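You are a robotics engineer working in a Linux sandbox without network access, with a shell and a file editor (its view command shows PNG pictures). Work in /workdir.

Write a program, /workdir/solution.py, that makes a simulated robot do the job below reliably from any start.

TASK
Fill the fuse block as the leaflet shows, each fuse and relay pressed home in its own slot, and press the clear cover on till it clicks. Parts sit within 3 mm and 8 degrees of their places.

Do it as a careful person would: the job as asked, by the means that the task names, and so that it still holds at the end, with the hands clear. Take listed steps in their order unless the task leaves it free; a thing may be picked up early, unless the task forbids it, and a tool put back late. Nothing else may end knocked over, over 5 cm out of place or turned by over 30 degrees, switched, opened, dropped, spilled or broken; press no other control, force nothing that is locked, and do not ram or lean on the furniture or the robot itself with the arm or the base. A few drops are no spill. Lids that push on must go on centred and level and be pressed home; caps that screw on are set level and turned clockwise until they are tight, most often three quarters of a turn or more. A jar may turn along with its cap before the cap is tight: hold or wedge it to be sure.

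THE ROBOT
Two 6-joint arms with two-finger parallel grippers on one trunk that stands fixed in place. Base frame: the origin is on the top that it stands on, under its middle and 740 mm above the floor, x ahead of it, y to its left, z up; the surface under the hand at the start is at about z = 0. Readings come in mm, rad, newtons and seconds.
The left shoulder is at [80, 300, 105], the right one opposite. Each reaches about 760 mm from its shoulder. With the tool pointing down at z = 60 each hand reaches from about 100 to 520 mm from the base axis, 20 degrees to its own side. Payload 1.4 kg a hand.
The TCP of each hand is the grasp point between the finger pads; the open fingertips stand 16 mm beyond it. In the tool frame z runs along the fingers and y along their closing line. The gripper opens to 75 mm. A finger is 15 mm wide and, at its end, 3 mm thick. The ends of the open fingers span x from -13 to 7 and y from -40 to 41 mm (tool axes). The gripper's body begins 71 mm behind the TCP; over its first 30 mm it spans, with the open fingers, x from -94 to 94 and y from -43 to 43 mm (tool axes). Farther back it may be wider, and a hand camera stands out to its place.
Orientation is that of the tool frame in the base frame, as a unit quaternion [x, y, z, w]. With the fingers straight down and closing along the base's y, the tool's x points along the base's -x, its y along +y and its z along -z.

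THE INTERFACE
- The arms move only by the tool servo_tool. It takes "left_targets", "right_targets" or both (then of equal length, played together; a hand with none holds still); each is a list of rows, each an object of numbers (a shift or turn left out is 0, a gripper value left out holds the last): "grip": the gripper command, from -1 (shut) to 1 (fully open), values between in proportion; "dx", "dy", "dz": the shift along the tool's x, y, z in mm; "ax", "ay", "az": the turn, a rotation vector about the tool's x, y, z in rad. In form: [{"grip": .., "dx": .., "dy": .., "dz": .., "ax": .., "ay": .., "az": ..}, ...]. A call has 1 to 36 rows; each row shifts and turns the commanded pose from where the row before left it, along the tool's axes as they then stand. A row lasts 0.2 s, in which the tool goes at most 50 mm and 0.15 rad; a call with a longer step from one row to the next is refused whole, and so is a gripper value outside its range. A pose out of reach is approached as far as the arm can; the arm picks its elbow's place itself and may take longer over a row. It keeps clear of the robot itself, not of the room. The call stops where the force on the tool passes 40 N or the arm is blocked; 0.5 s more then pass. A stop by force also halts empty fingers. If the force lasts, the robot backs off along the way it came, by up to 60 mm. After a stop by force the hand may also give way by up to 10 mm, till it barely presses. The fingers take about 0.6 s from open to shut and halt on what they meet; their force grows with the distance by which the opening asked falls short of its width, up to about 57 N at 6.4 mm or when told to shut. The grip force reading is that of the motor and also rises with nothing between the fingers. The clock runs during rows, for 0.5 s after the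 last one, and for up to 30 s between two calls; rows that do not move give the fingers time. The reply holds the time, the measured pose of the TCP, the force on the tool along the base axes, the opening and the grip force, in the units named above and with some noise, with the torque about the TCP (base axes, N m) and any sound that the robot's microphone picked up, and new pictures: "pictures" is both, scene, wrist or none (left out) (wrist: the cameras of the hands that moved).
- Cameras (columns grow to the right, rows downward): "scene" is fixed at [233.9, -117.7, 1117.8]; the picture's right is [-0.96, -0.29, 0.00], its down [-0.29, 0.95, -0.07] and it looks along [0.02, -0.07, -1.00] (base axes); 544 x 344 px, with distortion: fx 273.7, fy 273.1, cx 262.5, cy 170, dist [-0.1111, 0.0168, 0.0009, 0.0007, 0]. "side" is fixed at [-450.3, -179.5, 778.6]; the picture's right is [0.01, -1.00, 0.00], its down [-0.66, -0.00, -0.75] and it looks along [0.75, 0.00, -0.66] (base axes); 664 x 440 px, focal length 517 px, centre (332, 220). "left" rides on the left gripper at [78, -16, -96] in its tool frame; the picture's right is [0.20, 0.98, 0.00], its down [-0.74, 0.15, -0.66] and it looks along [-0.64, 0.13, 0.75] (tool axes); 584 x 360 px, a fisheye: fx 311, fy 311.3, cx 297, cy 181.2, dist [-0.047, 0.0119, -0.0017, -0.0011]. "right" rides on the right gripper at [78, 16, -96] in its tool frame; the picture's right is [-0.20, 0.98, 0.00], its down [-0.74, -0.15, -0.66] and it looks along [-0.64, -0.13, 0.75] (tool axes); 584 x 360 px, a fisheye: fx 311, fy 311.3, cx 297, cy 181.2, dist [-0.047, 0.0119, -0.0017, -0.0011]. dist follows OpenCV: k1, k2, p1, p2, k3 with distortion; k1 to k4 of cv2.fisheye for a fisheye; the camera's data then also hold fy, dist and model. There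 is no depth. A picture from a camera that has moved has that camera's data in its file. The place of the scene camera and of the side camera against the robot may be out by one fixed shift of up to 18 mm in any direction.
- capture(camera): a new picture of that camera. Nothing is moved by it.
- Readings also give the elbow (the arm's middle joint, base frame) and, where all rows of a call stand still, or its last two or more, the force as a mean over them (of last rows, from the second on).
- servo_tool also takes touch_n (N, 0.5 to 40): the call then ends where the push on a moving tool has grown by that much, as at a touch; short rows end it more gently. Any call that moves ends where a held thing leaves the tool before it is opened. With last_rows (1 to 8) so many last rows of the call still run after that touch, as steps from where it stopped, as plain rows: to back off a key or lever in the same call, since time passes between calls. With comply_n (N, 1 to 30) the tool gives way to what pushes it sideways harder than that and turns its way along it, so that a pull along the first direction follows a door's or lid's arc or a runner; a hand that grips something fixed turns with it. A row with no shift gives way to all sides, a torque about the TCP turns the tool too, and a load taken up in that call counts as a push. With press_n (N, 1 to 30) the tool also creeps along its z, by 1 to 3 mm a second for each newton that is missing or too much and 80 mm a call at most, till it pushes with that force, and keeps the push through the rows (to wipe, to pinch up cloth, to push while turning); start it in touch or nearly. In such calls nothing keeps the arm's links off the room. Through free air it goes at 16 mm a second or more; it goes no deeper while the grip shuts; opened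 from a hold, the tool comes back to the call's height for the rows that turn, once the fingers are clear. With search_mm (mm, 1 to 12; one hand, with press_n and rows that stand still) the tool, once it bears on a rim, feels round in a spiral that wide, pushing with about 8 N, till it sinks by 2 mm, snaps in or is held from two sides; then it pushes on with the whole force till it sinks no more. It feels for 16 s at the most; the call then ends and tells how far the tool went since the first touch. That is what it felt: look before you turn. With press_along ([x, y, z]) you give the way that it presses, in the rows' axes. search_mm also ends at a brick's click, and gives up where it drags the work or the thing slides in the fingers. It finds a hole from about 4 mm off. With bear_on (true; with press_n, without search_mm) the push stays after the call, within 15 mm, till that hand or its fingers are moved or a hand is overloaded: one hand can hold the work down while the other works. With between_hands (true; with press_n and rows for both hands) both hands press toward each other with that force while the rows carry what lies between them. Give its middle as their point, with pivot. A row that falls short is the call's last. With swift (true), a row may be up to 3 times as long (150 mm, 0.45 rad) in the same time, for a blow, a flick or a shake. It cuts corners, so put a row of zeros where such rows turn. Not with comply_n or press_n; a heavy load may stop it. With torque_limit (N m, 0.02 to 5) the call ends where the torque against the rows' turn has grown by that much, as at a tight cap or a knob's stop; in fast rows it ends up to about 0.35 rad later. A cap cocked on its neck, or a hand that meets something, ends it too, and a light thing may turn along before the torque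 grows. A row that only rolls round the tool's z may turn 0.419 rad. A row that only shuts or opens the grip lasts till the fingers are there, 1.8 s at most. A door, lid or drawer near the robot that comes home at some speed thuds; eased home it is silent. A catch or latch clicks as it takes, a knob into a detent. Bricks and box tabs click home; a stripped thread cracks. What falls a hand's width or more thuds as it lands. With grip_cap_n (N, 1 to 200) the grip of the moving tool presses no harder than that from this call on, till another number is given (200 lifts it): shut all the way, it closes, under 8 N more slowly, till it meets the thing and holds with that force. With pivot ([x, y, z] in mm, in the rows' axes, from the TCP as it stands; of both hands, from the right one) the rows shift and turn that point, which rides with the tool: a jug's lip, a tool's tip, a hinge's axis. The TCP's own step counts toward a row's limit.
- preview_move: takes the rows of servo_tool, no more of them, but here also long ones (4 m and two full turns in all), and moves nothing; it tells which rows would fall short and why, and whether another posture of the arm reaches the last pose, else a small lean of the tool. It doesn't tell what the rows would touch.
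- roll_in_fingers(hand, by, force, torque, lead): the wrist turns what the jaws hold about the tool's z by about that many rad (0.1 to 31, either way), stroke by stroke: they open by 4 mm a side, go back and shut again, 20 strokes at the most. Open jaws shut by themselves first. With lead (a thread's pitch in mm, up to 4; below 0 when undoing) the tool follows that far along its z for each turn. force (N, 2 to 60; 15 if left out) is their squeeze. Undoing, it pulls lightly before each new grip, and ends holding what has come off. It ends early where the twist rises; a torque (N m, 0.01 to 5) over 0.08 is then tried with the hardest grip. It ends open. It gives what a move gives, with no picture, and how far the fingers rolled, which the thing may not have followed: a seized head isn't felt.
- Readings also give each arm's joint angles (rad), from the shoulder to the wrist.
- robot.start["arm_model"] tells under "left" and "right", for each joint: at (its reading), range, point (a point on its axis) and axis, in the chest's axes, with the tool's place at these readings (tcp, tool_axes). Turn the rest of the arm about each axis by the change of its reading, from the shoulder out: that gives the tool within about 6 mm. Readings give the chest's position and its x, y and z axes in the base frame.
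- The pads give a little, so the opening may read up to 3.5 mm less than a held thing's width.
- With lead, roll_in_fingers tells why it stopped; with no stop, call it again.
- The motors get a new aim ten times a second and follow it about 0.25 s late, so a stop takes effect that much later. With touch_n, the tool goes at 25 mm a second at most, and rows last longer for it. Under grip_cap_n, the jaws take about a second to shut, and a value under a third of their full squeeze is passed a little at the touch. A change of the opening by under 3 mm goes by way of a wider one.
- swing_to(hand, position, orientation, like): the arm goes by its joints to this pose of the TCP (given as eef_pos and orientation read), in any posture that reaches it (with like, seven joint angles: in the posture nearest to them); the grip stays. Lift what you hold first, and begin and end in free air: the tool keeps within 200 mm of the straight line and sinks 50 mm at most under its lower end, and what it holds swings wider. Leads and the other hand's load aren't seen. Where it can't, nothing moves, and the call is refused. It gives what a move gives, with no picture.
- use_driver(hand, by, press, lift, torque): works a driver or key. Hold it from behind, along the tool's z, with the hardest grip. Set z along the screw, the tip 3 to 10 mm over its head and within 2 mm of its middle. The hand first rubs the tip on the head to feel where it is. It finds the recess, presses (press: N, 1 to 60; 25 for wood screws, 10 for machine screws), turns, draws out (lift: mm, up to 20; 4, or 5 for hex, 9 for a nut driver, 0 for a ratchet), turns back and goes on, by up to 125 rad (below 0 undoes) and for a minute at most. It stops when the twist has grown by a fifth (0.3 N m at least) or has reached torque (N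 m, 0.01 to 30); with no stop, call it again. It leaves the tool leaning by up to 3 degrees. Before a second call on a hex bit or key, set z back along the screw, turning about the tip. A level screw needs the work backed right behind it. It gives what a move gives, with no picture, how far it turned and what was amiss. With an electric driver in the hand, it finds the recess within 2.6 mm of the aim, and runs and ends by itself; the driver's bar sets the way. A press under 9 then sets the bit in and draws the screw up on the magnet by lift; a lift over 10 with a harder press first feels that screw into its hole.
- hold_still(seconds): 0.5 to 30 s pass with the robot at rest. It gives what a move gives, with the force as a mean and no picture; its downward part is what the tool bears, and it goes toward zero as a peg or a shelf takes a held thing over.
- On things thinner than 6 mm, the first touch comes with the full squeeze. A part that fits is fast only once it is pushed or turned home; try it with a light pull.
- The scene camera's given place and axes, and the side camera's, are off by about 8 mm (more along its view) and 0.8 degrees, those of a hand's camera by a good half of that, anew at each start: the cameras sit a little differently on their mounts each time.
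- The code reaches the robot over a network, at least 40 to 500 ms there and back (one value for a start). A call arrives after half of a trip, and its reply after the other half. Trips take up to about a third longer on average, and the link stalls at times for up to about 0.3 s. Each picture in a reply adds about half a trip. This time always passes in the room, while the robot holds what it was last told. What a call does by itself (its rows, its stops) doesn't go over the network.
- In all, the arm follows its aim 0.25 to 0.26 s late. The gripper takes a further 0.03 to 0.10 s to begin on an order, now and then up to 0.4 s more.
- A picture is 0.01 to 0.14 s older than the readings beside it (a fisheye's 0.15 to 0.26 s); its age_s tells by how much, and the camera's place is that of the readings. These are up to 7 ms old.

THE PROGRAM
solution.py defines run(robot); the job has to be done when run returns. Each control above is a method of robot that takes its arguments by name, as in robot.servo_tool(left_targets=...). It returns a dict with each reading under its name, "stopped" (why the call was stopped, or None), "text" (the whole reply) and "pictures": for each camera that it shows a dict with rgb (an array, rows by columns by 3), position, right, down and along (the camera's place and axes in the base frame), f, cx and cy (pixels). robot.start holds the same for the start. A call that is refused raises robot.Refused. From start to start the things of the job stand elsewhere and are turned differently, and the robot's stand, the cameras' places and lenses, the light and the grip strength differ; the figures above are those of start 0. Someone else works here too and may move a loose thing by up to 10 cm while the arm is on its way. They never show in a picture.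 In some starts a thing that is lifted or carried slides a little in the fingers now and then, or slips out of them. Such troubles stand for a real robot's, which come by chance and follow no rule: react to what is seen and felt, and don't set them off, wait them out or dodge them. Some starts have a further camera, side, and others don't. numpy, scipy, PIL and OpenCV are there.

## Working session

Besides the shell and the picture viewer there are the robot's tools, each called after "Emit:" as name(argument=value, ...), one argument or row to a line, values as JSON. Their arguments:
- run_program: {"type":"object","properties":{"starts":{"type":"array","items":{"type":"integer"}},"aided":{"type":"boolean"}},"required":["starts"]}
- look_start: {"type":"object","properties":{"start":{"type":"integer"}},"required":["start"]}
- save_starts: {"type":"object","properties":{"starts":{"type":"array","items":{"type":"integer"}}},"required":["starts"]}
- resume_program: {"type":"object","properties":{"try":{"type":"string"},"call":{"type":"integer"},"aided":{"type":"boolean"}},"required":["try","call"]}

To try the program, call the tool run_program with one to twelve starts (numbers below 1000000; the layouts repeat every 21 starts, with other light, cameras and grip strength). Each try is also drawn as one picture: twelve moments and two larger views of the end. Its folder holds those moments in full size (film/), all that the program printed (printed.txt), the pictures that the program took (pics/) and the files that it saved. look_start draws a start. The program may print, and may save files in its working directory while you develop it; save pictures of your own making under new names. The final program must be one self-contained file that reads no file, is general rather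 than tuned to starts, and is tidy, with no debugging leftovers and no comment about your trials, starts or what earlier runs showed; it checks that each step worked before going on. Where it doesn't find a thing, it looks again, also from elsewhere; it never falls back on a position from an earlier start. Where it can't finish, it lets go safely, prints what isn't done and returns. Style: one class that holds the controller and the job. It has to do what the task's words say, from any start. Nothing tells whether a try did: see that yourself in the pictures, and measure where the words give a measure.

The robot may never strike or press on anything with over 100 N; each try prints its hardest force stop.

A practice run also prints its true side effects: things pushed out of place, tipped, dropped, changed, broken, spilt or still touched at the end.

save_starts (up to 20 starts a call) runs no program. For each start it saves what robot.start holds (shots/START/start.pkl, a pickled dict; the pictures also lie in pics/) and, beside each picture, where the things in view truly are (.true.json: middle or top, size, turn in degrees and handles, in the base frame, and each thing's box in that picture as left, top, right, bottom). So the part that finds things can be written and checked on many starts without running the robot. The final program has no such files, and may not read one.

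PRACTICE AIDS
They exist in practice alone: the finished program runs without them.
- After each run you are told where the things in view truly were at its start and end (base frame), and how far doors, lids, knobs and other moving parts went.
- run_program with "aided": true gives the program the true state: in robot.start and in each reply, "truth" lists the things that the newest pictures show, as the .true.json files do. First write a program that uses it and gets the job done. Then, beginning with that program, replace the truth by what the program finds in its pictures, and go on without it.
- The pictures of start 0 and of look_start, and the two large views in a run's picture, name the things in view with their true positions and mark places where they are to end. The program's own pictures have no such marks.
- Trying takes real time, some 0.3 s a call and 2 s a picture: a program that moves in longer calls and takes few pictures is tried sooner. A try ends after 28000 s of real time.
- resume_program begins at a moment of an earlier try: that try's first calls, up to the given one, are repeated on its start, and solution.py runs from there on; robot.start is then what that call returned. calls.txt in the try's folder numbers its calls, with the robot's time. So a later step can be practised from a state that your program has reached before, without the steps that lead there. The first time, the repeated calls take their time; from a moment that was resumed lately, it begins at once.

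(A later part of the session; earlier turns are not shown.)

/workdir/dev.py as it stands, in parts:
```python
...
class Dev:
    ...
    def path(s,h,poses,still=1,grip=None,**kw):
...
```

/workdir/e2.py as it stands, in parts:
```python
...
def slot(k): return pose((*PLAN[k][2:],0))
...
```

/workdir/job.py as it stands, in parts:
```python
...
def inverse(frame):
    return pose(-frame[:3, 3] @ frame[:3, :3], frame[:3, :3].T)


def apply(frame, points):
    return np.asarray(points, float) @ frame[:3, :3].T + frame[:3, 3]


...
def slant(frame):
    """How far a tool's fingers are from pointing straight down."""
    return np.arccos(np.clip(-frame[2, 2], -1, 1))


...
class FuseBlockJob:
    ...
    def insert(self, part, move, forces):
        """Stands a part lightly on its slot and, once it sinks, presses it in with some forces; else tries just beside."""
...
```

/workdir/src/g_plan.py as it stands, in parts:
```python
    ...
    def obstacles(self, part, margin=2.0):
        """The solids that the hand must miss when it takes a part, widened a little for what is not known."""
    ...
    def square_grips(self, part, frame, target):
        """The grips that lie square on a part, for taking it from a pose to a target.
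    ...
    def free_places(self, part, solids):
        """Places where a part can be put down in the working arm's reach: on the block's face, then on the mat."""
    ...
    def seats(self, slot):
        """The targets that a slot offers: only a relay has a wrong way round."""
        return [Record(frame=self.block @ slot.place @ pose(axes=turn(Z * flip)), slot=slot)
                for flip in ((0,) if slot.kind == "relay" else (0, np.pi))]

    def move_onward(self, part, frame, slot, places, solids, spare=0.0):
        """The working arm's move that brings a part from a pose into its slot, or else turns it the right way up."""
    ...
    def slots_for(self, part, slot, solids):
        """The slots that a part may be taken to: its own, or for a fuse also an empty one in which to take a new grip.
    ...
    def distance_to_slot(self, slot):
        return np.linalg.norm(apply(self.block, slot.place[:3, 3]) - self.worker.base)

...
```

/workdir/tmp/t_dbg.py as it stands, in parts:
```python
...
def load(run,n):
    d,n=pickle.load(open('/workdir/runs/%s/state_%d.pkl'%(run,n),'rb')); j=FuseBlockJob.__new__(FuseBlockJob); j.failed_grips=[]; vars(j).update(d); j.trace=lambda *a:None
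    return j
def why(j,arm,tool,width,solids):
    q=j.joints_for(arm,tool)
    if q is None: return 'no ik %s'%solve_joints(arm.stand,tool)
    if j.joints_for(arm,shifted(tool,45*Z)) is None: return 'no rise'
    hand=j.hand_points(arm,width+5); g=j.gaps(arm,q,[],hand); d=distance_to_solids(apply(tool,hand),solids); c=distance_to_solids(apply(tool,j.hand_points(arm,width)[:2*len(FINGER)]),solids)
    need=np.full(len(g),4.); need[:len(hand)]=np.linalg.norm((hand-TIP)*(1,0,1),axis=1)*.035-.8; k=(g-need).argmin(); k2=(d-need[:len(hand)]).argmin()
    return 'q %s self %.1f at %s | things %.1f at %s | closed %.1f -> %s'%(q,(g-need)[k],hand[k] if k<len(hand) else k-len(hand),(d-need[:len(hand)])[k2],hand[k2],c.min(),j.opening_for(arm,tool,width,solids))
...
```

```bash
cd /workdir; sed -n 322,356p runs/047_start64/out.txt | cut -c1-250; cat > tmp/t_d2.py <<'EOF'
import sys; sys.path.insert(0,'/workdir/tmp')
from t_dbg import *
j=load('047_start64',553)
print([(s.colour,s.kind,s.tries,bool(s.part),round(j.distance_to_slot(s))) for s in j.slots])
print(j.shyness)
p=[p for p in j.parts if p.kind=='maxi' and p.frame[2,2]>.9 and not p.home][0]
print(p.frame, p.colour,p.sure)
solids=j.obstacles(p); places=j.free_places(p,solids)
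for s in j.slots[5:8]:
    if not s.part:
        m=j.move_onward(p,p.frame,s,places,solids); print(s.colour,s.place[:3,3], m and (m.cost,m.target.slot.colour))
        print([x.colour for x in j.slots_for(p,s,solids)])
EOF
python3 tmp/t_d2.py
```

```text
MOVE n 511 t 1173 green maxi at [ -59. -152.  -40.] right  x 0 0 open 43.20 43.20 to [-8. 26.  4.]
      confirm 0.78 0.78 0.89 0.00 [-0.13 -0.23 -0.29 -0.02 -0.14 -0.01]
       T-me [-1.6 -1.5  0.8] yaw 39.0 tilt 90 (me 90)
      miss [-0.64 -0.32  0.14]
      closed 27.80 [ 0.06 -0.   -0.08]
MOVE n 523 t 1200 green maxi at [ 0. 32.  4.] right  x 40 50 open 43.20 43.20 SLOT [ -0. -10.   0.]
      confirm -0.17 0.58 0.90 0.00 [-1.47 -0.03 -1.57  0.01 -0.9   0.  ]
       T-me [-1.4 -0.1  0.6] yaw 39.0 tilt 90 (me 90)
      miss [-1.08  0.43 -0.21]
      closed 28.00 [-0.91  0.48 -0.12]
      held True 12 moved [ 0.95 -0.12  0.56] [ 0.19 -0.09 -0.23] [0.57 0.93] w 28.00 T-me [-2.1  0.9  0.8] yaw 39.0 tilt 90 (me 90)
      held False 14 moved [-0.03  0.04  0.25] [ 0.04 -0.3   0.01] [0.87 0.65] w 28.00 T-me [-2.3  1.1 -0.4] yaw 90.0 tilt 1 (me 0)
      miss [0.37 0.07 0.31]
      note [ 0.    0.    0.07  1.14 -1.89 12.  ] False T-me [-2.5  0.3 -0.5] yaw 90.0 tilt 1 (me 1)
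      press 12.00 False False [1.9 1.4 5.2]
      note [ 0.58  1.13 -6.13 10.  ] False T-me [-2.3  1.1  0.1] yaw 90.0 tilt 1 (me 1)
FIND AGAIN 547 green maxi
      worths []
      worths [1.44]
      worths [1.44 1.44]
      resolve maxi green True [ 0.97  0.26  0.73  0.    0.77 -0.18  0.27  0.99] True
   parts rw[372, 49] rg[137, 114] rg[-54, 121] mg[1, -10] mo[-286, 120]/90 cb[285, 178]
MOVE n 553 t 1256 green maxi at [  1. -10.  18.] right  x 0 0 open 43.20 43.20 to [ 345. -135.  -31.]
      confirm 0.80 0.81 0.49 0.00 [-0.04 -1.07 -0.01 -0.03 -0.02 -0.67]
       T-me [-2.7  0.  -0.2] yaw 90.0 tilt 1 (me 0)
      miss [0.98 0.75 4.16]
      miss [0.92 0.19 0.63]
      closed 27.80 [ 0.01 -0.01 -0.41]
FIND AGAIN 566 green maxi
      worths []
      worths [1.44]
      worths [1.44 1.43]
      resolve maxi green True [0.99 0.36 0.75 1.12 0.59 0.8  0.87 0.12] True
   parts rw[372, 49] rg[137, 114] rg[-54, 121] mg[352, -130]/90 mo[-286, 120]/90 cb[285, 178]
MOVE n 572 t 1298 orange maxi at [-286.  120.  -40.] right  z 25 25 open 48.30 48.30 to [-8. 26.  4.]
[('red', 'small', 1, True, 264), ('blue', 'small', 4, True, 238), ('yellow', 'small', 3, True, 215), ('blue', 'small', 1, True, 196), ('red', 'small', 1, True, 181), ('green', 'maxi', 0, True, 275), ('orange', 'maxi', 1, False, 239), ('green', 'maxi', 6, False, 213), ('white', 'relay', 0, False, 308), ('grey', 'relay', 0, False, 276), ('grey', 'relay', 0, False, 254), ('black', 'cover', 0, False, 241)]
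0
[[   0.01   -1.     -0.    251.61]
 [   1.      0.01   -0.   -170.96]
 [   0.     -0.      1.     50.77]
 [   0.      0.      0.      1.  ]] green True
orange [  0. -10.   0.] (np.float64(0.003030690126441785), 'orange')
['orange', 'green']
green [ 58. -10.   0.] (np.float64(0.001708738342712532), 'green')
['green', 'orange']
```

```bash
cd /workdir; cat src/h_hand.py
```

```text
    # ---- Taking a part and putting it down ----

    @staticmethod
    def lowest(frame, points):
        return apply(frame, points)[:, 2].min()

    def hover(self, part, move):
        """The tool's pose above a part, from which the hand's camera sees it between the fingers."""
        tool = part.frame @ move.pick
        top = apply(part.frame, part.shape.corners)[:, 2].max()
        return shifted(tool, np.clip(top + 20 - self.lowest(tool, FINGER_END), 35, 45) * (Z - tool[:3, 2] * (0.8, 0.8, 0)))

    def search_near(self, part, view, frame, axis, reach, cost):
        """The pose that suits a view best, of those shifted across an axis and turned about it; each mm has a cost."""
        shape, clues, options = part.shape, [self.clues(view, part, frame)], []
        shifts = grid((2 * reach + 0.5,) * 2, 2).reshape(-1, 3) @ raising(axis)
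        for angle in np.arange(-9, 10, 3) * DEG:
            trial = turned(frame, turn(angle * axis @ frame[:3, :3]), shape.middle)
            fills = self.coverage([view], clues, shape.size, np.resize(trial[:3, :3], (len(shifts), 3, 3)),
                                  apply(frame, shape.middle) + shifts)[2]
            scores = self.search_outline(view, shape, trial, shifts) + 0.4 * fills
            scores -= cost * np.hypot(np.linalg.norm(shifts * (1, 1, 0.4), axis=1), 50 * angle)
            options.append((scores.max(), fills[scores.argmax()], shifted(trial, shifts[scores.argmax()])))
        return max(options, key=lambda option: option[0])[1:]

    def confirm(self, part, view):
        """Corrects a part's place from a view; it stays sure only if it is seen to lie as thought.

        Less is asked of a part that was found in the same place again.
        """
        part.sure, shape = False, part.shape
        grazing = ramp(unit(view.pose[:3, 3] - self.middle(part))[2], 0.7, 0.3)
        fill, start = self.search_near(part, view, part.frame, Z, 9, 0.005)
        lying = self.leaning_prior(shape, part.frame, part.flat, 0.3 + grazing)

        def prior(frame):
            return np.r_[lying(frame), grazing * (apply(frame, shape.middle) - self.middle(part))[:2] / 0.4]

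        frame = self.fit_shape([view], shape, start, part.colour, prior, (0,) * 4)[0]
        edges, blade_edges = self.agreement([view], shape, frame)
        self.trace('confirm', fill, edges, blade_edges, grazing, difference(part.frame, frame) * (1, 1, 1, 57, 57, 57))
        if edges > 0.45 + 0.17 * ramp(fill + blade_edges, 0.55, 0.2) - 0.1 * min(part.failures, 2):
            part.frame, part.sure = frame, True

    def approach(self, part, move):
        """Takes the open hand over a part and makes sure that it still lies there."""
        self.set_opening(move.arm, move.opening)
        self.travel(move.arm, self.posture(move.arm, self.hover(part, move)), still=1)
        self.confirm(part, self.look(move.arm))
        if not part.sure:
            raise Setback("it does not lie as thought")

    def fit_held(self, part, view, doubt, ground=None):
        """Corrects how a part sits in the fingers from a view; ground is the block's pose if the part rests on it."""
        shape, tool = part.shape, self.tool(view.arm, view.joints)
        hold = inverse(tool) @ self.search_near(part, view, tool @ part.hold, tool[:3, 1], 7, 0.03)[1]

        def prior(frame):
            now = inverse(tool) @ frame
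            slide = apply(now, shape.middle) - apply(hold, shape.middle)
            gap = self.lowest(inverse(ground) @ frame, part.foot) if ground is not None else 0
            return np.r_[slide / (doubt, 0.5, doubt), turn_vector(now[:3, :3] @ hold[:3, :3].T) / 0.012, gap / 0.2]

        reaches = (3, 0, 0, 0, 0) if part.colour in HUES else (0,) * 5
        part.hold = inverse(tool) @ self.fit_shape([view], shape, tool @ hold, part.colour, prior, reaches)[0]

    def take(self, part, move):
        """Lowers the open hand around a part, onto its support if the part is thin, and lifts it."""
        arm, shape, tool = move.arm, part.shape, part.frame @ move.pick
        heights, holder = apply(part.frame, shape.corners)[:, 2], self.holder_of(part)
        support = holder.shape.size[2] if holder else heights.min()
        if holder:
            tool = shifted(tool, (support - self.lowest(tool, FINGER_END)) * Z)
        touches = self.lowest(tool, FINGER_END) < support + 1.5
        rise = heights.max() + 5 - self.lowest(tool, FINGER_END)
        self.settle(arm, shifted(tool, rise * Z), 1.0 if part.kind == "small" else 1.5)
        if not self.move_by(arm, -(rise + 3 * touches) * Z, still=1):
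            raise Setback("the hand was stopped above it")
        tool = self.tool(arm)
        if touches:
            tool = shifted(tool, (support - self.lowest(tool, FINGER_END)) * Z)
        self.shut(arm)
        body = np.abs(move.axes[:, 1]) @ shape.size
        if not body - 4 < self.width(arm) < move.width + 1.5:
            self.set_opening(arm, move.opening)
            raise Setback("the fingers did not close on it squarely")
        found = inverse(tool) @ part.frame
        axes = turn(np.cross(found[:3, :3] @ move.axes[:, 1], Y)) @ found[:3, :3]
        beside = axes[1, 2] * (self.width(arm) + 1.2 - body) / 2
        part.hold = pose(apply(found, shape.middle) * (1, 0, 1) + beside * Y - axes @ shape.middle, axes)
        part.width, part.carried, arm.load = self.width(arm), True, apply(part.hold, shape.corners)
        if move.target.slot and heights.min() > FACE_Z - 3 and part.frame[2, 2] < 0.6:
            part.foot = shape.corners[heights < heights.min() + 1].mean(0, keepdims=True)
            view = self.look(arm)
            self.fit_held(part, view, 2, self.seen_block(view, self.block))
        if holder:
            self.pry_out(arm, holder)
        self.rise(arm, 45)
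        self.check_hold(arm, part)

    def holder_of(self, part):
        """The holder in which a part is wedged, with its blades across the holder's slots, or None."""
        points = apply(part.frame, part.shape.corners)
        for holder in self.holders if part.colour in HUES else ():
            sunk = distance_to_solids(points, [solid(holder.frame, *holder.shape.boxes[0])]).min() < -1.5
            if sunk and part.frame[2, 2] > 0.95 and abs(part.frame[:3, 0] @ holder.frame[:3, 0]) < 0.7:
                return holder
        return None

    def pry_out(self, arm, holder):
        """Levers a wedged part out over a fingertip, since its holder is light enough to come along if it is pulled."""
        tool = shifted(self.tool(arm, arm.command), -8 * Z)
        side = np.sign(tool[:3, 1] @ (holder.frame[:3, 3] - tool[:3, 3]))
        fulcrum = TIP + side * (self.width(arm) / 2 + 3) * Y
        self.send(arm, [self.posture(arm, turned(tool, turn(X * side * angle), fulcrum))
                        for angle in np.arange(0, 61, 4) * DEG], still=2)

    def check_hold(self, arm, part):
        if abs(self.width(arm) - part.width) > 2:
            raise Setback("it is not between the fingers")

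    def let_go(self, part, move):
        """Opens the hand and takes it up from a part."""
        arm = move.arm
        self.set_opening(arm, move.release)
        part.carried, arm.load = False, np.zeros((0, 3))
        self.rise(arm, 45)

    def put_down(self, part, move):
        arm, frame = move.arm, move.target.frame
        tool = frame @ inverse(part.hold)
        self.travel(arm, self.posture(arm, shifted(tool, 40 * Z)))
        self.check_hold(arm, part)
        self.glide(arm, shifted(tool, 6 * Z), lag=True)
        self.move_by(arm, -9 * Z, 2.5, still=1)
        self.check_hold(arm, part)
        middle = apply(self.tool(arm) @ part.hold, part.shape.middle)
        part.frame = self.resting(part.shape, levelled(frame[:3, :3]), np.r_[middle[:2], self.lowest(frame, part.shape.corners)])
        part.flat = True
        self.let_go(part, move)

    # ---- Pressing a part home ----

    def push(self, arm, start, point, forces):
        """Leans on a point with a series of forces, by aiming the soft joints beyond a posture.

        Gives False if that is more than the joints can give in this posture, or than there is room for.
        """
        local = apply(inverse(self.tool(arm)), point)
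        lever = slopes(lambda joints: apply(self.tool(arm, joints), local), arm.joints)
        strains, path = np.array(forces) @ lever / STIFFNESS, []
        if np.abs(strains).max() > 13 * DEG or np.linalg.norm(strains @ lever.T, axis=1).max() > 108:
            return False
        for strain in strains:
            path += self.in_steps(arm, (path or [arm.command])[-1], start + strain, 12)
        part_way = self.allowed(arm, path)
        self.send(arm, part_way, still=2)
        return len(part_way) == len(path)

    def press(self, arm, start, point, forces):
        """Presses down harder and harder until a catch is heard, and eases off again; False if it could not."""
        done = all(self.latched or self.push(arm, start, point, [-force * Z]) for force in forces)
        self.push(arm, start, point, [-3 * Z])
        return done

    def insert(self, part, move, forces):
        """Stands a part lightly on its slot and, once it sinks, presses it in with some forces; else tries just beside."""
        arm, slot, block = move.arm, inverse(self.block) @ move.target.frame, self.block
        length, drift, self.latched = BLADE_LENGTHS[part.kind], np.zeros(3), False
        part.foot = part.shape.corners[:, 2].min() * Z[None]

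        def tool(shift):
            return block @ shifted(slot, shift + length * Z) @ inverse(part.hold)

        def offset():
            return apply(inverse(block) @ self.tool(arm) @ part.hold, part.foot[0]) - apply(slot, part.foot[0] + length * Z)

        def entering(shift):
            """How likely the part is to go in from a place, for each of the places where its slot may truly be."""
            return ramp(np.linalg.norm((PECKS - shift) * (0.8, 1, 0), axis=-1), 2.0, 0.7)

        self.travel(arm, self.posture(arm, tool(30 * Z)), still=1)
        self.check_hold(arm, part)
        view = self.look(arm)
        block = self.seen_block(view, block)
        self.fit_held(part, view, 0.5)
        chances = (1.5 + (PECKS ** 2).sum(1)) ** -2
        for _ in range(10):
            aim = PECKS[(entering(PECKS[:, None]) @ chances).argmax()]
            self.settle(arm, tool(aim - drift + 3 * Z), 1.0, 2)
            self.move_by(arm, -6.5 * Z, 1.5, still=1)
            self.check_hold(arm, part)
            view = self.look(arm)
            block = self.seen_block(view, block)
            if slant(self.tool(arm)) < 25 * DEG and part.kind in ("small", "maxi"):
                self.fit_held(part, view, 2, block)
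            level, off = offset()[2], (offset() - aim) * (1, 1, 0)
            drift += 0.4 * off
            self.note(part, np.r_[aim[:2], off[:2], level, getattr(view, 'patches', 0)])
            if level < -4 or entering(offset()) @ chances > 0.3 * entering(aim) @ chances:
                point = apply(self.tool(arm) @ part.hold, part.foot[0])
                start = self.posture(arm, shifted(self.tool(arm, arm.command), -block[:3, :3] @ off))
                self.push(arm, start, point, [1.5 * side * way - 2 * Z for way in block[:3, 1::-1].T for side in (1, -1)] + [-2 * Z])
                firm = self.press(arm, start, point, PRESSES[:1])
                if not self.latched:
                    view = self.look(arm)
                    block = self.seen_block(view, block)
                    self.note(part, np.r_[offset(), getattr(view, 'patches', 0)])
                if self.latched or offset()[2] < max(-4, min(level - (1.5 if firm else 0.6), -2)):
                    self.press(arm, start, point, forces)
                    part.frame, part.flat = shifted(move.target.frame, length / 2 * Z), True
                    return self.let_go(part, move)
                chances *= 1 - 0.85 * entering(offset())
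            self.move_by(arm, (length + 5) * Z)
        raise Setback("it does not go into its slot")

    def press_from_above(self, part):
        """Presses a part that stands in its slot home with the fingertips."""
        arm, top = self.worker, apply(part.frame, part.shape.size[2] * Z)
        yaws = heading(self.block[:, 0]) + np.arange(4) * np.pi / 2
        tools = [pose(top, downward(yaw, pitch)) @ pose(-TIP) for pitch in np.arange(0, 40, 10) * DEG for yaw in yaws]
        tools = [tool for tool in tools if all(self.joints_for(arm, shifted(tool, up * Z), 0.1) is not None for up in (-10, 40))]
        if not tools:
            raise Setback("it is out of reach")
        tool = min(tools, key=lambda tool: 4 * slant(tool) + abs(self.posture(arm, tool)[5]))
        self.set_opening(arm, 0)
        self.travel(arm, self.posture(arm, shifted(tool, 30 * Z)))
        self.settle(arm, shifted(tool, 5 * Z), 1.5, 2)
        self.move_by(arm, -9 * Z, 2.5)
        self.press(arm, arm.command, top, PRESSES)
        self.rise(arm, 40)
```

```bash
cd /workdir; ls runs/047_start64/state_* | tr '\n' ' ' | sed 's/runs.047_start64.//g'; cat > tmp/t_d2.py <<'EOF'
import sys; sys.path.insert(0,'/workdir/tmp')
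from t_dbg import *
for n in (448,468,481,621):
    j=load('047_start64',n)
    print(n,[(s.colour,s.tries,bool(s.part)) for s in j.slots[5:8]], j.shyness, len(j.failed_grips))
    p=min([p for p in j.parts if p.kind=='maxi' and p.colour=='green' and not p.home],key=lambda p:np.linalg.norm(p.frame[:3,3]-j.block[:3,3]))
    print(np.round(inverse(j.block)@p.frame,2), p.colour,p.sure)
    solids=j.obstacles(p); places=j.free_places(p,solids)
    print(np.round(apply(inverse(j.block),np.array(places[:6]))))
    s=j.slots[7]
    sl=j.slots_for(p,s,solids); print([x.place[0,3] for x in sl])
    for s in j.slots[5:8]:
        if not s.part:
            m=j.move_onward(p,p.frame,s,places,solids); print(s.colour,s.place[:3,3], m and (m.cost,m.target.slot.colour))
    if n==448:
        s=sl[0]
        for seat in j.seats(s):
            for g in j.square_grips(p,p.frame,seat):
                t=seat.frame@g.grip
                if 45*DEG<slant(t)<57*DEG: print('xyz'[np.abs(g.axes[:,1]).argmax()],round(slant(t)/DEG),'PICK',why(j,j.worker,p.frame@g.pick,g.width,solids),'\n    PLACE',why(j,j.worker,t,g.width,solids))
EOF
python3 tmp/t_d2.py
```

```text
state_113.pkl state_134.pkl state_164.pkl state_177.pkl state_211.pkl state_220.pkl state_374.pkl state_387.pkl state_414.pkl state_435.pkl state_448.pkl state_468.pkl state_481.pkl state_511.pkl state_523.pkl state_553.pkl state_572.pkl state_586.pkl state_621.pkl state_634.pkl state_647.pkl state_659.pkl state_672.pkl state_685.pkl state_93.pkl 448 [('green', 0, False), ('orange', 0, False), ('green', 2, False)] 0 0
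[[-0.7   0.    0.71 -6.74]
 [ 0.71  0.    0.7  27.34]
 [-0.    1.   -0.    4.45]
 [ 0.    0.    0.    1.  ]] green True
[[   0.   33.    0.]
 [ -35.   33.    0.]
 [  35.   33.    0.]
 [ -70.   33.    0.]
 [  70.   33.    0.]
 [ 435. -135.  -44.]]
[np.float64(-58.0)]
green [-58. -10.   0.] None
orange [  0. -10.   0.] None
green [ 58. -10.   0.] None
x 55 PICK no rise 
    PLACE no ik [ 0.53  0.67  1.43  1.94 -0.44 -2.81]
x 50 PICK no rise 
    PLACE no ik [ 0.55  0.59  1.49  1.86 -0.42 -2.76]
x 45 PICK no rise 
    PLACE no ik [ 0.57  0.52  1.56  1.77 -0.4  -2.71]
x 55 PICK no rise 
    PLACE q [ 1.22 -0.33  2.52  0.51  0.86  0.98] self 67.4 at [  99.22   33.93 -104.41] | things 3.9 at [ 6.5 17.1 16. ] | closed 3.3 -> 43.2
x 50 PICK no rise 
    PLACE q [ 1.16 -0.32  2.47  0.56  0.76  0.96] self 66.6 at [  99.22   33.93 -104.41] | things 3.9 at [ 6.5 17.1 16. ] | closed 3.3 -> 43.2
x 45 PICK no rise 
    PLACE q [ 1.11 -0.31  2.42  0.61  0.66  0.93] self 67.0 at [  99.22   33.93 -104.41] | things 3.9 at [ 6.5 17.1 16. ] | closed 3.3 -> 43.2
468 [('green', 0, False), ('orange', 0, False), ('green', 3, False)] 0 0
[[-0.9   0.    0.44 -9.9 ]
 [ 0.44  0.    0.9  16.58]
 [ 0.    1.   -0.    4.49]
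 [ 0.    0.    0.    1.  ]] green True
[[   0.   33.    0.]
 [ -35.   33.    0.]
 [  35.   33.    0.]
 [ -70.   33.    0.]
 [  70.   33.    0.]
 [ 435. -135.  -44.]]
[np.float64(-58.0)]
green [-58. -10.   0.] None
orange [  0. -10.   0.] None
green [ 58. -10.   0.] None
481 [('green', 0, False), ('orange', 0, False), ('green', 4, False)] 0 0
[[ -0.56   0.     0.83 -10.01]
 [  0.83   0.     0.56  27.53]
 [  0.     1.    -0.     4.45]
 [  0.     0.     0.     1.  ]] green True
[[   0.   33.    0.]
 [ -35.   33.    0.]
 [  35.   33.    0.]
 [ -70.   33.    0.]
 [  70.   33.    0.]
 [ 435. -135.  -44.]]
[np.float64(-58.0)]
green [-58. -10.   0.] (np.float64(5.036325373635943), 'green')
orange [  0. -10.   0.] (np.float64(5.022145161575798), 'orange')
green [ 58. -10.   0.] None
621 [('green', 0, True), ('orange', 3, True), ('green', 7, False)] 0 0
[[  -0.28    0.      0.96  341.7 ]
 [   0.96   -0.      0.28 -133.07]
 [   0.      1.     -0.    -39.48]
 [   0.      0.      0.      1.  ]] green True
[[   0.   33.    0.]
 [ -35.   33.    0.]
 [  35.   33.    0.]
 [ -70.   33.    0.]
 [  70.   33.    0.]
 [ 435. -135.  -44.]]
[np.float64(58.0)]
green [ 58. -10.   0.] None
```

```bash
cd /workdir; cat tmp/t_plan2.py; cat tmp/sub.py; sed -n 1,110p src/a_head.py
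```

```text
from t_plan import *
W=pickle.load(open('/workdir/tmp/worlds.pkl','rb'))
def seen_world(s):
    j=world(s)
    if s in W:
        L=W[s]; j.arms,j.block,j.leaflet=L['arms'],L['block'],L['leaflet']; j.holders,j.cover,j.parts=L['holders'],L['cover'],L['parts']
        j.worker=next(a for a in j.arms if a.name==L['worker']); j.helper=next(a for a in j.arms if a.name!=L['worker'])
        for a in j.arms: a.parked=np.array([-a.sign*1.95,-0.4,1.7,1.3,0,0])
        for p in j.parts+[j.cover]: p.shape=SHAPES[p.kind]
    for p in j.parts+[j.cover]:
        if p: p.failures=0
    for a in j.arms: a.calibrated=True
    return j
if __name__=='__main__':
  for s in map(int,sys.argv[1:]):
    j=seen_world(s); o=[]; t0=time.time(); j.survey=j.use=lambda *a: None
    for slot in sorted(j.slots,key=lambda s:(list(BODIES).index(s.kind),j.distance_to_slot(s))):
        txt='%s%s%+d:'%(slot.kind[0],slot.colour[0],slot.place[0,3]); p=None
        for k in range(5):
            t1=time.time(); p=j.choose_part(slot,p)
            if p is None: txt+='--'; break
            try: q,m=j.choose_move(p,slot)
            except Setback: txt+='FAIL'; break
            txt+='%s%s%s%s%d%s/%d%s'%('N'*(q is not p),'H'*(m.arm is j.helper),'~'*(m.pick is not m.grip),'xyz'[np.abs(m.axes[:,1]).argmax()],round(slant(q.frame@m.pick)/DEG),'v'*int((q.frame@m.pick)[2,0]<-.5),round(slant(m.target.frame@m.grip)/DEG),'' if m.target.slot is slot else 'S%+d,'%m.target.slot.place[0,3] if m.target.slot else ('F,' if m.target.frame[2,3]>40 else 'T,'))
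            if m.pick is not m.grip: txt+='[c%.1f o%.0f]'%(m.cost,m.opening-m.span)
            if time.time()-t1>8: txt+='(%ds)'%(time.time()-t1)
            q.frame=m.target.frame; q.sure=True
            if not m.target.slot:
                R=levelled(q.frame[:3,:3])
                if q.kind=='small' and R[2,2]>.9: R=R@turn(X*np.pi/2)
                q.frame=j.resting(q.shape,R,j.middle(q)*(1,1,0)+j.lowest(q.frame,q.shape.corners)*Z)
            if m.target.slot is slot: break
        if p: p.home=p.sure=True; p.frame=j.block@slot.place; slot.part=p
        o.append(txt)
    print(s,'d%d'%j.distance_to_slot(j.slots[-1]),' '.join(x for x in o if not re.fullmatch(r'.*:[xy]\d{1,2}/\d{1,2}',x) or int(x.split('/')[-1])>20),round(time.time()-t0),flush=True)
def sub(p,old,new):
    p='/workdir/src/'+p+'.py'*(not p.endswith('.py')); s=open(p).read(); assert s.count(old)==1,(p,s.count(old),old); open(p,'w').write(s.replace(old,new))
def between(p,a,b,new):
    p='/workdir/src/'+p+'.py'*(not p.endswith('.py')); s=open(p).read(); i=s.index(a); k=s.index(b,i) if b else len(s); open(p,'w').write(s[:i]+new+s[k:])
"""Fills the fuse block as its leaflet shows and presses the clear cover on.

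Lengths are in mm and angles in rad; a pose is a 4 x 4 matrix in the base frame.
"""
import re
from itertools import product
from types import SimpleNamespace as Record

import cv2
import numpy as np
from scipy.optimize import least_squares
from scipy.spatial.transform import Rotation

DEG = np.pi / 180
X, Y, Z = np.eye(3)

# The arms: joint ranges and link lengths.
LOWER = np.array([-2.5, -1.535, 0.035, -1.535, -1.535, -2.059])
UPPER = np.array([2.5, 2.059, 3.054, 1.535, 1.535, 2.059])
LINKS = np.array([[0, 0, 0], [20, 0, 0], [0, 0, 264], [-60, 0, 245], [0, 0, 74], [0, 0, 0]], float)
AXES = (2, 1, 1, 1, 0, 2)
WRIST_TO_TCP = np.array([44, 0, 166.3])
BACKLASH = 0.13 * DEG
SIDEWAYS = np.array([1.2, 0, 0, 0, 1.2, 1.2]) * DEG
STIFFNESS = np.array([80e3, 80e3, 80e3, 10e3, 10e3, 10e3])  # N mm per rad
USUAL_LAG = np.array([-0.4, -0.15, 0.35, -0.2, -0.3, -0.4]) * DEG

# The gripper, in the tool frame.
FULL_OPENING = 75.0
TIP = np.array([1.0, 0, 16])
FINGER_PROFILE = (  # z, x of the back edge, thickness; the front edge is straight
    (16, -4, 3), (10, -8, 4), (4, -13, 5), (-6, -22, 7), (-16, -32, 11), (-26, -43, 15), (-36, -54, 19),
    (-48, -75, 23), (-56, -98, 25), (-70, -98, 25))
FINGER_FRONT, FINGER_WIDTH = 6.5, 15

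# The block, in a frame on the middle of its face: x along the rows, y toward the relays.
FACE_Z, LEDGE_Z, PLATE_Z = 44.0, 32.0, 10.0
FACE_SIZE, BODY_SIZE, PLATE_SIZE = (189, 118), (198, 128), (260, 148)
BENCH_LOW, BENCH_HIGH = np.array([-650, -370]), np.array([650, 400])  # a wall stands at its far edge
SEARCH_SIZE, BENCH_SIZE, CELL = (1080, 560), (1260, 720), 3
LEAFLET_SIZE, LEAN = (420, 297), 27 * DEG
PLAN = (  # the leaflet's steps in order: kind, colour and place of each part
    ("small", "red", -70, -41), ("small", "blue", -35, -41), ("small", "yellow", 0, -41),
    ("small", "blue", 35, -41), ("small", "red", 70, -41),
    ("maxi", "green", -58, -10), ("maxi", "orange", 0, -10), ("maxi", "green", 58, -10),
    ("relay", "white", -58, 35), ("relay", "grey", 0, 35), ("relay", "grey", 58, 35))
SOCKETS = {  # printed pad, and its slots as x, y, width, depth
    "small": ((23.4, 9.6), ((-4.67, 0, 5.8, 1.4), (4.67, 0, 5.8, 1.4))),
    "maxi": ((33.2, 13.3), ((-8.2, 0, 8.5, 1.4), (8.2, 0, 8.5, 1.4))),
    "relay": ((32, 32), ((0, 8.5, 6.7, 1.4), (0, -8.35, 1.4, 6.7), (-8.4, 0, 1.4, 6.7), (8.4, 0, 1.4, 6.7)))}
MAP_SCALE, MAP_SIZE = 3, (220, 150)
MAT = np.array([81.0, 115, 93])

# The parts, in a frame under the middle of the body: x along the width, z toward the top.
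# The cover's handle counts as its body.
BODIES = {"small": (19.1, 5.1, 12.4), "maxi": (29.2, 8.9, 21.6), "relay": (27.4, 27.4, 26.4), "cover": (58.6, 13.2, 17.4)}
BLADE_LENGTHS = {"small": 6.6, "maxi": 12.7, "relay": 11.3, "cover": 12}
LID = (197, 127, 48)
STRIPE = np.linspace((-9, -10.5, 26.7), (9, -10.5, 26.7), 10)
PRESSES = (12, 20, 28, 36)
LATCH_SOUNDS = {"snap": True, "click": True, "pop": False}
MOST_TRIES = 12
HOLDERS = ((200, 92, 18), (200, 56, 18))
HUES = {"red": 2, "orange": 23, "yellow": 46, "green": 136, "blue": 219}


def turn(vector):
    """The rotation matrix of a rotation vector."""
    return cv2.Rodrigues(np.asarray(vector, float))[0]


def turn_vector(matrix):
    return Rotation.from_matrix(matrix[:3, :3]).as_rotvec()


def pose(place=(0, 0, 0), axes=None):
    result = np.eye(4)
    result[:3, 3] = place
    if axes is not None:
        result[:3, :3] = axes
    return result


def nudge(values):
    """The pose of a shift and a rotation vector."""
    return pose(values[:3], turn(values[3:6]))


def difference(a, b):
    """Shift and rotation vector that lead from pose a to pose b, in the axes of a."""
    step = inverse(a) @ b
    return np.r_[step[:3, 3], turn_vector(step)]


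def inverse(frame):
    return pose(-frame[:3, 3] @ frame[:3, :3], frame[:3, :3].T)


def apply(frame, points):
    return np.asarray(points, float) @ frame[:3, :3].T + frame[:3, 3]


def shifted(frame, shift):
    return pose(frame[:3, 3] + shift, frame[:3, :3])


def turned(frame, axes, middle):
    """A frame turned in its own axes about one of its points."""
    return frame @ pose(middle - axes @ middle, axes)
```

```bash
cd /workdir; cp -r src src_047; (cd tmp; timeout 550 python3 t_plan2.py $(seq 0 20) > plan_before.txt 2>&1 &) ; cat src/f_parts.py
```

```text
    # ---- Finding how a part lies ----

    @staticmethod
    def middle(part):
        return apply(part.frame, part.shape.middle)

    def clues(self, view, part, frame):
        """Two images of a view: +1 where it shows a part's colour and -1 where it does not, and its edges."""
        scale = view.focal[0] / np.linalg.norm(view.pose[:3, 3] - frame[:3, 3])
        brush = cv2.getStructuringElement(cv2.MORPH_ELLIPSE, (2 * round(2.2 * scale) + 1,) * 2)
        paint = self.paint(view, part.colour)
        sheen = ramp(view.colours[..., 1], 125, 145) * (part.colour == "green")
        foreign = np.maximum(ramp(view.off_mat, 0.28, 0.14) * (1 - sheen), 0.2) if part.colour in HUES else 1
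        signed = cv2.morphologyEx(paint - (1 - paint) * foreign, cv2.MORPH_CLOSE, brush) * self.unexplained(view, part.colour)
        slope = np.linalg.norm(np.gradient(cv2.GaussianBlur(view.colours, (0, 0), 0.7), axis=(0, 1)), axis=(0, 3))
        return [cv2.GaussianBlur(image, (0, 0), scale * part.shape.size[0] / 30) for image in (signed, ramp(slope, 3, 10) * view.free)]

    @staticmethod
    def coverage(views, clues, size, axes, middles):
        """For many poses of a box: the means of the colour clues over its faces and of the edge clues on their rims."""
        face = np.vstack([grid((1, 1), 5).reshape(-1, 3), RIM]) + Z / 2
        colour, edges, area, count = 0, 0, 1e-3, 1e-3
        for view, (signed, slope) in zip(views, clues):
            facing = unit(view.pose[:3, 3] - middles[0]) @ axes
            for axis in range(3):
                points = np.sign(facing[:, axis, None, None]) * (np.roll(face, axis + 1, 1) * size) @ axes.transpose(0, 2, 1)
                pixels, share = project(view, middles[:, None] + points), np.abs(facing[:, axis]) * size.min() / size[axis]
                colour, area = colour + share * sample(signed, pixels[:, :-len(RIM)]).mean(1), area + share
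                edges, count = edges + np.sqrt(share) * sample(slope, pixels[:, -len(RIM):]).mean(1), count + np.sqrt(share)
        return colour / len(views), edges / count, colour / area

    def search_body(self, views, clues, shape, middle, doubt, flat):
        """The pose in which a body fits the clues best, found by narrowing down random trials."""
        axes = np.resize(ORIENTATIONS[:FLAT_COUNT] if flat else ORIENTATIONS, (len(ORIENTATIONS), 3, 3))
        middles = middle + self.random.normal(0, doubt, (len(axes), 3)) * (1, 1, 1.4)
        for spread in (0.5, 0.35, 0.25, 0.15, 0.08, 0):
            colour, edges, _ = self.coverage(views, clues, shape.size, axes, middles)
            best = np.argsort(-colour - (1.5 if np.ptp(shape.size) < 2 else 0.3) * edges)[:60].repeat(8)
            twists = self.random.normal(0, 0.35 * spread, (len(best), 3)) * (Z if flat else 1)
            axes = Rotation.from_rotvec(twists).as_matrix() @ axes[best]
            middles = middles[best] + self.random.normal(0, doubt * spread, (len(best), 3))
        return pose(middles[0] - axes[0] @ shape.middle, axes[0])

    def fill(self, views, clues, part):
        """How much of a part's silhouette has its colour, up to 1."""
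        return self.coverage(views, clues, part.shape.size, part.frame[None, :3, :3], self.middle(part)[None])[2][0]

    def height_above_support(self, part, frame):
        """How far a part that lies flat is above the nearest level on which it could rest, or stand in a slot."""
        lowest, middle = self.lowest(frame, part.shape.corners), apply(frame, part.shape.middle)
        gaps = [lowest]
        for place, (low, high) in self.fixtures():
            local, top = apply(inverse(place), middle), place[2, 3] + high[2]
            if (local > low - 3)[:2].all() and (local < high + 3)[:2].all():
                slotted = frame[2, 2] > 0.9 and min(abs(top - FACE_Z), abs(top - HOLDERS[0][2])) < 1
                gaps.append(lowest - np.clip(lowest, top - slotted * BLADE_LENGTHS[part.kind], top))
        return min(gaps, key=abs)

    def oddness(self, part, frame, flat):
        """How unlikely it is that a part rests in a pose: one that is not flat must lean on something."""
        if flat:
            return 0.3 * ramp(abs(self.height_above_support(part, frame)), 1.5, 5) + 0.05 * (frame[2, 2] < -0.9)
        points = apply(frame, part.shape.points)
        others = [(other.frame, other.shape.boxes[0]) for other in self.parts if other is not part]
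        gap = distance_to_solids(points, [solid(place, *each) for place, each in self.fixtures() + others]).min()
        return 0.15 + 0.3 * ramp(-points[:, 2].min(), 1.5, 5) + 0.3 * ramp(abs(gap), 3, 6)

    def blades_seen(self, views, part, frame):
        """How well the views show blades where a pose would have them, from -1 to 1; 0 if they would be hidden."""
        shape, total, count = part.shape, 0, 0
        inner = np.vstack([np.linspace(low + (high - low) * 0.3, high - (high - low) * 0.3, 4) for low, high in shape.boxes[1:]])
        for view in views:
            points = inner[~hidden_by(shape.boxes[:1], inner, apply(inverse(frame), view.pose[:3, 3]))]
            paint = self.paint(view, "brass" if part.kind == "relay" else "grey")
            total += (2 * sample(paint, project(view, apply(frame, points))) - 1).sum()
            count += len(points)
        return total / (count + len(inner) / 2)

    def numerals_seen(self, views, part, frame):
        """How well the views show numerals on a fuse's top and none between its blades, from -1 to 1."""
        size, total = part.shape.size, 0
        for view in views if part.colour in HUES else ():
            facing = unit(view.pose[:3, 3] - frame[:3, 3]) @ frame[:3, 2]
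            points = grid((2, 2), 2) * size[1] / 5 + (facing > 0) * size[2] * Z
            total += ramp(abs(facing), 0.3, 0.7) * np.sign(facing) * (1 - 2 * sample(self.paint(view, part.colour), project(view, apply(frame, points))).mean())
        return total / len(views)

    def read_relay(self, views, part):
        """Reads a relay's colour from the face that is up, and turns its frame so that the stripe is on the near side."""
        up = np.abs(part.frame[2, :3]).argmax()
        face = part.shape.middle + np.roll(grid((16, 16), 0.5).reshape(-1, 3) + 14 * Z * np.sign(part.frame[2, up]), up + 1, 1)

        def colours(points):
            return np.array([np.median(sample(view.colours, project(view, points)), 0) for view in views]) + 1

        # Grey is darker than white and, which tells more in uneven light, bluer.
        red, green, blue = colours(apply(part.frame, face)).T
        part.colour = "white" if np.median(green * (red / blue) ** 6) > 113 else "grey"
        if part.frame[2, 2] > 0.6:
            frames = [part.frame @ pose(axes=turn(Z * quarter * np.pi / 2)) for quarter in range(4)]
            greys = np.array([np.median(colours(apply(frame, STRIPE))) for frame in frames])
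            part.frame = frames[greys.argmin()]
            return greys.min() < 0.6 * np.sort(greys)[1]
        return True

    def resolve(self, part, views):
        """Finds a part's pose from views of its rough place, and how well it fits; it is sure if no other pose fits."""
        part.sure, shape, body = False, part.shape, BARE_BODIES[part.kind]
        clues, options = [self.clues(view, part, part.frame) for view in views], []
        start = part.frame
        for doubt, flat in ((6, True), (2, True), (6, False), (2, False)):
            middle = apply(start if doubt < 3 else part.frame, shape.middle)
            start = self.search_body(views, clues, body, middle, doubt, flat)
            found, _, moved = self.fit_shape(views, body, start, part.colour, self.leaning_prior(body, start, flat, 3), (2, 0, 0, 0))
            for axes in CUBE_TURNS if part.kind == "relay" else FLIPS:
                frame = turned(found, axes, shape.middle)
                edges, blade_edges = self.agreement(moved, shape, frame)
                blades = self.blades_seen(moved, part, frame)
                numerals = self.numerals_seen(moved, part, frame)
                score = edges + 0.15 * blades + 0.3 * blade_edges + 0.15 * numerals - self.oddness(part, frame, flat)
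                options.append((score, frame, flat, edges, blades, blade_edges, numerals))
        options.sort(key=lambda option: -option[0])
        score, frame, part.flat = options[0][:3]
        rival = max(option[0] for option in options if option[1][:3, 2] @ frame[:3, 2] < 0.7)
        gap = self.height_above_support(part, frame) if part.flat else self.lowest(frame, shape.corners)
        snaps = gap < 3.5 * part.flat
        frame = shifted(frame, -gap * snaps * Z)
        part.frame, _, moved = self.fit_shape(views, shape, frame, part.colour,
                                              self.leaning_prior(shape, frame, part.flat, 0.2 if snaps and gap else 3), (3, 0, 0, 0))
        fill = self.fill(moved, clues, part)
        legible = part.kind != "relay" or self.read_relay(moved, part)
        part.sure = legible and score > 0.5 and score - rival > 0.1 and fill > 0.3
        self.trace('resolve', part.kind, part.colour, part.flat, np.array([score, rival, fill, gap, *options[0][3:]]), part.sure)
        return min(fill, score)

    @staticmethod
    def leaning_prior(shape, frame, flat, doubt):
        """Weighted misses that keep a shape near its height, and level if it is flat."""
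        def prior(new):
            rise = apply(new, shape.middle)[2] - apply(frame, shape.middle)[2]
            return np.r_[(new[2, :3] - frame[2, :3]) / (0.004 if flat else 0.15), rise / doubt]

        return prior

    def insight(self, view, part, others):
        """How much a view tells about a part, beyond what other views do."""
        middle = self.middle(part)
        points = middle + corners(*box(part.shape.size[0] * np.array([0.6, 0.6, 0.1])))
        sight, clear = view.pose[:3, 3] - middle, self.shows(view, points)
        things = [(frame, each[None]) for frame, each in self.fixtures()]
        things += [(other.frame, other.shape.boxes) for other in self.parts + [self.cover] if other and other is not part]
        for frame, boxes in things if clear.any() else ():
            clear *= ~hidden_by(boxes, apply(inverse(frame), points), apply(inverse(frame), view.pose[:3, 3]))
        apart = min([np.linalg.norm(unit(sight) - unit(other.pose[:3, 3] - middle)) / 0.8 for other in others] + [1])
        return clear.mean() ** 2 * apart * ramp(unit(sight)[2], 1.15, 0.88) * min(200 / np.linalg.norm(sight), 1.2) ** 2

    def examine(self, part, views, most=4):
        """Looks at a part from several sides until its pose is sure; False if it does not seem to be there."""
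        misses, fit = 0, 0
        for left in range(most, -1, -1):
            chosen, worths = [], []
            for _ in range(3):
                insights = [self.insight(view, part, chosen) for view in views]
                if max(insights, default=0) > 0.03:
                    chosen.append(views[np.argmax(insights)])
                    worths.append(max(insights))
            self.trace('worths', np.array(worths))
            if len(chosen) > 1 and (worths[1] > 0.45 or left <= most - 2):
                before = part.frame
                fit = (self.resolve_cover if part is self.cover else self.resolve)(part, chosen[::-1])
                if fit < 0.15:
                    part.frame, misses = before, misses + (worths[0] > 0.3)
                part.sure &= worths[1] > 0.2
                if part.sure or misses == 2:
                    return part.sure
            good = [view for view, worth in zip(chosen, worths) if worth > 0.45]
            view = left and self.look_at([self.middle(part)], (140, 200), lambda trial: self.insight(trial, part, good))
            if not view:
                return fit > 0.25
            views.append(view)

    def likely_places(self, maps, heights, size):
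        """The places at which maps for several heights show a patch as of a body, the clearest first."""
        side = min(size[1] + 2, 22)
        peaks = [(score * (1 - height / 300), frame[:3, 3] + height * Z) for height, level in zip(heights, maps)
                 for score, frame in self.find_patches(level, (side, side), 14, 6, 0.22)]
        places = []
        for score, place in sorted(peaks, key=lambda peak: -peak[0]):
            if all(np.linalg.norm((place - other)[:2]) > size[0] for other in places):
                places.append(place)
                self.trace('peak', round(score, 2), apply(inverse(self.block), place))
        return places[:6]

    def missing(self, kind, colour):
        """How many parts of a kind are not known for sure; fuses are also told apart by colour."""
        def count(pairs):
            return sum(pair[0] == kind and (kind == "relay" or pair[1] == colour) for pair in pairs)

        return count(PLAN) - count((part.kind, part.colour) for part in self.parts if part.sure)

    def find_parts(self, views):
        """Finds the parts that are not known for sure, and how they lie."""
        heights = (4, 13, 24, 50)
        for kind, colour in dict.fromkeys((kind, colour if colour in HUES else "grey") for kind, colour, _, _ in PLAN[::-1]):
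            if self.missing(kind, colour) <= 0:
                continue
            for place in self.likely_places(self.evidence(views, colour, heights), heights, BODIES[kind]):
                part = self.make_part(kind, colour, pose(place - SHAPES[kind].middle))
                if self.missing(kind, colour) > 0 and self.is_new(part, 0.6) and self.examine(part, views):
                    self.parts = [other for other in self.parts if other.sure or not self.same_place(part, other, 0.6)]
                    self.parts += [part] * self.is_new(part, 0.35)

    def same_place(self, part, other, share):
        return part.kind == other.kind and np.linalg.norm(self.middle(part) - self.middle(other)) < share * part.shape.size[0]

    def is_new(self, part, share):
        return not any(self.same_place(part, other, share) for other in self.parts if other.sure)

    def survey(self, views):
        """Looks over the table, adding to the views given, and finds all that is loose on it."""
        self.scan(views, self.table_points(), 16)
        if not (self.cover and self.cover.sure):
            self.find_cover(views)
        if len(self.holders) < len(HOLDERS):
            self.find_furnishings(views)
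        self.find_parts(views)

    def find_again(self, part):
        """Looks for a part that may have moved: where it was, and then around there."""
        views, place, points = [], self.middle(part), self.table_points()
        self.use(min(self.arms, key=lambda arm: np.linalg.norm(place - arm.base) + 200 * (arm is self.helper)))
        if part is self.cover or not self.examine(part, views):
            self.parts = [other for other in self.parts if other is not part]
            self.scan(views, points[np.linalg.norm(points - place, axis=1) < 170], 5)
            if part is self.cover:
                self.find_cover(views)
            self.find_parts(views)
```

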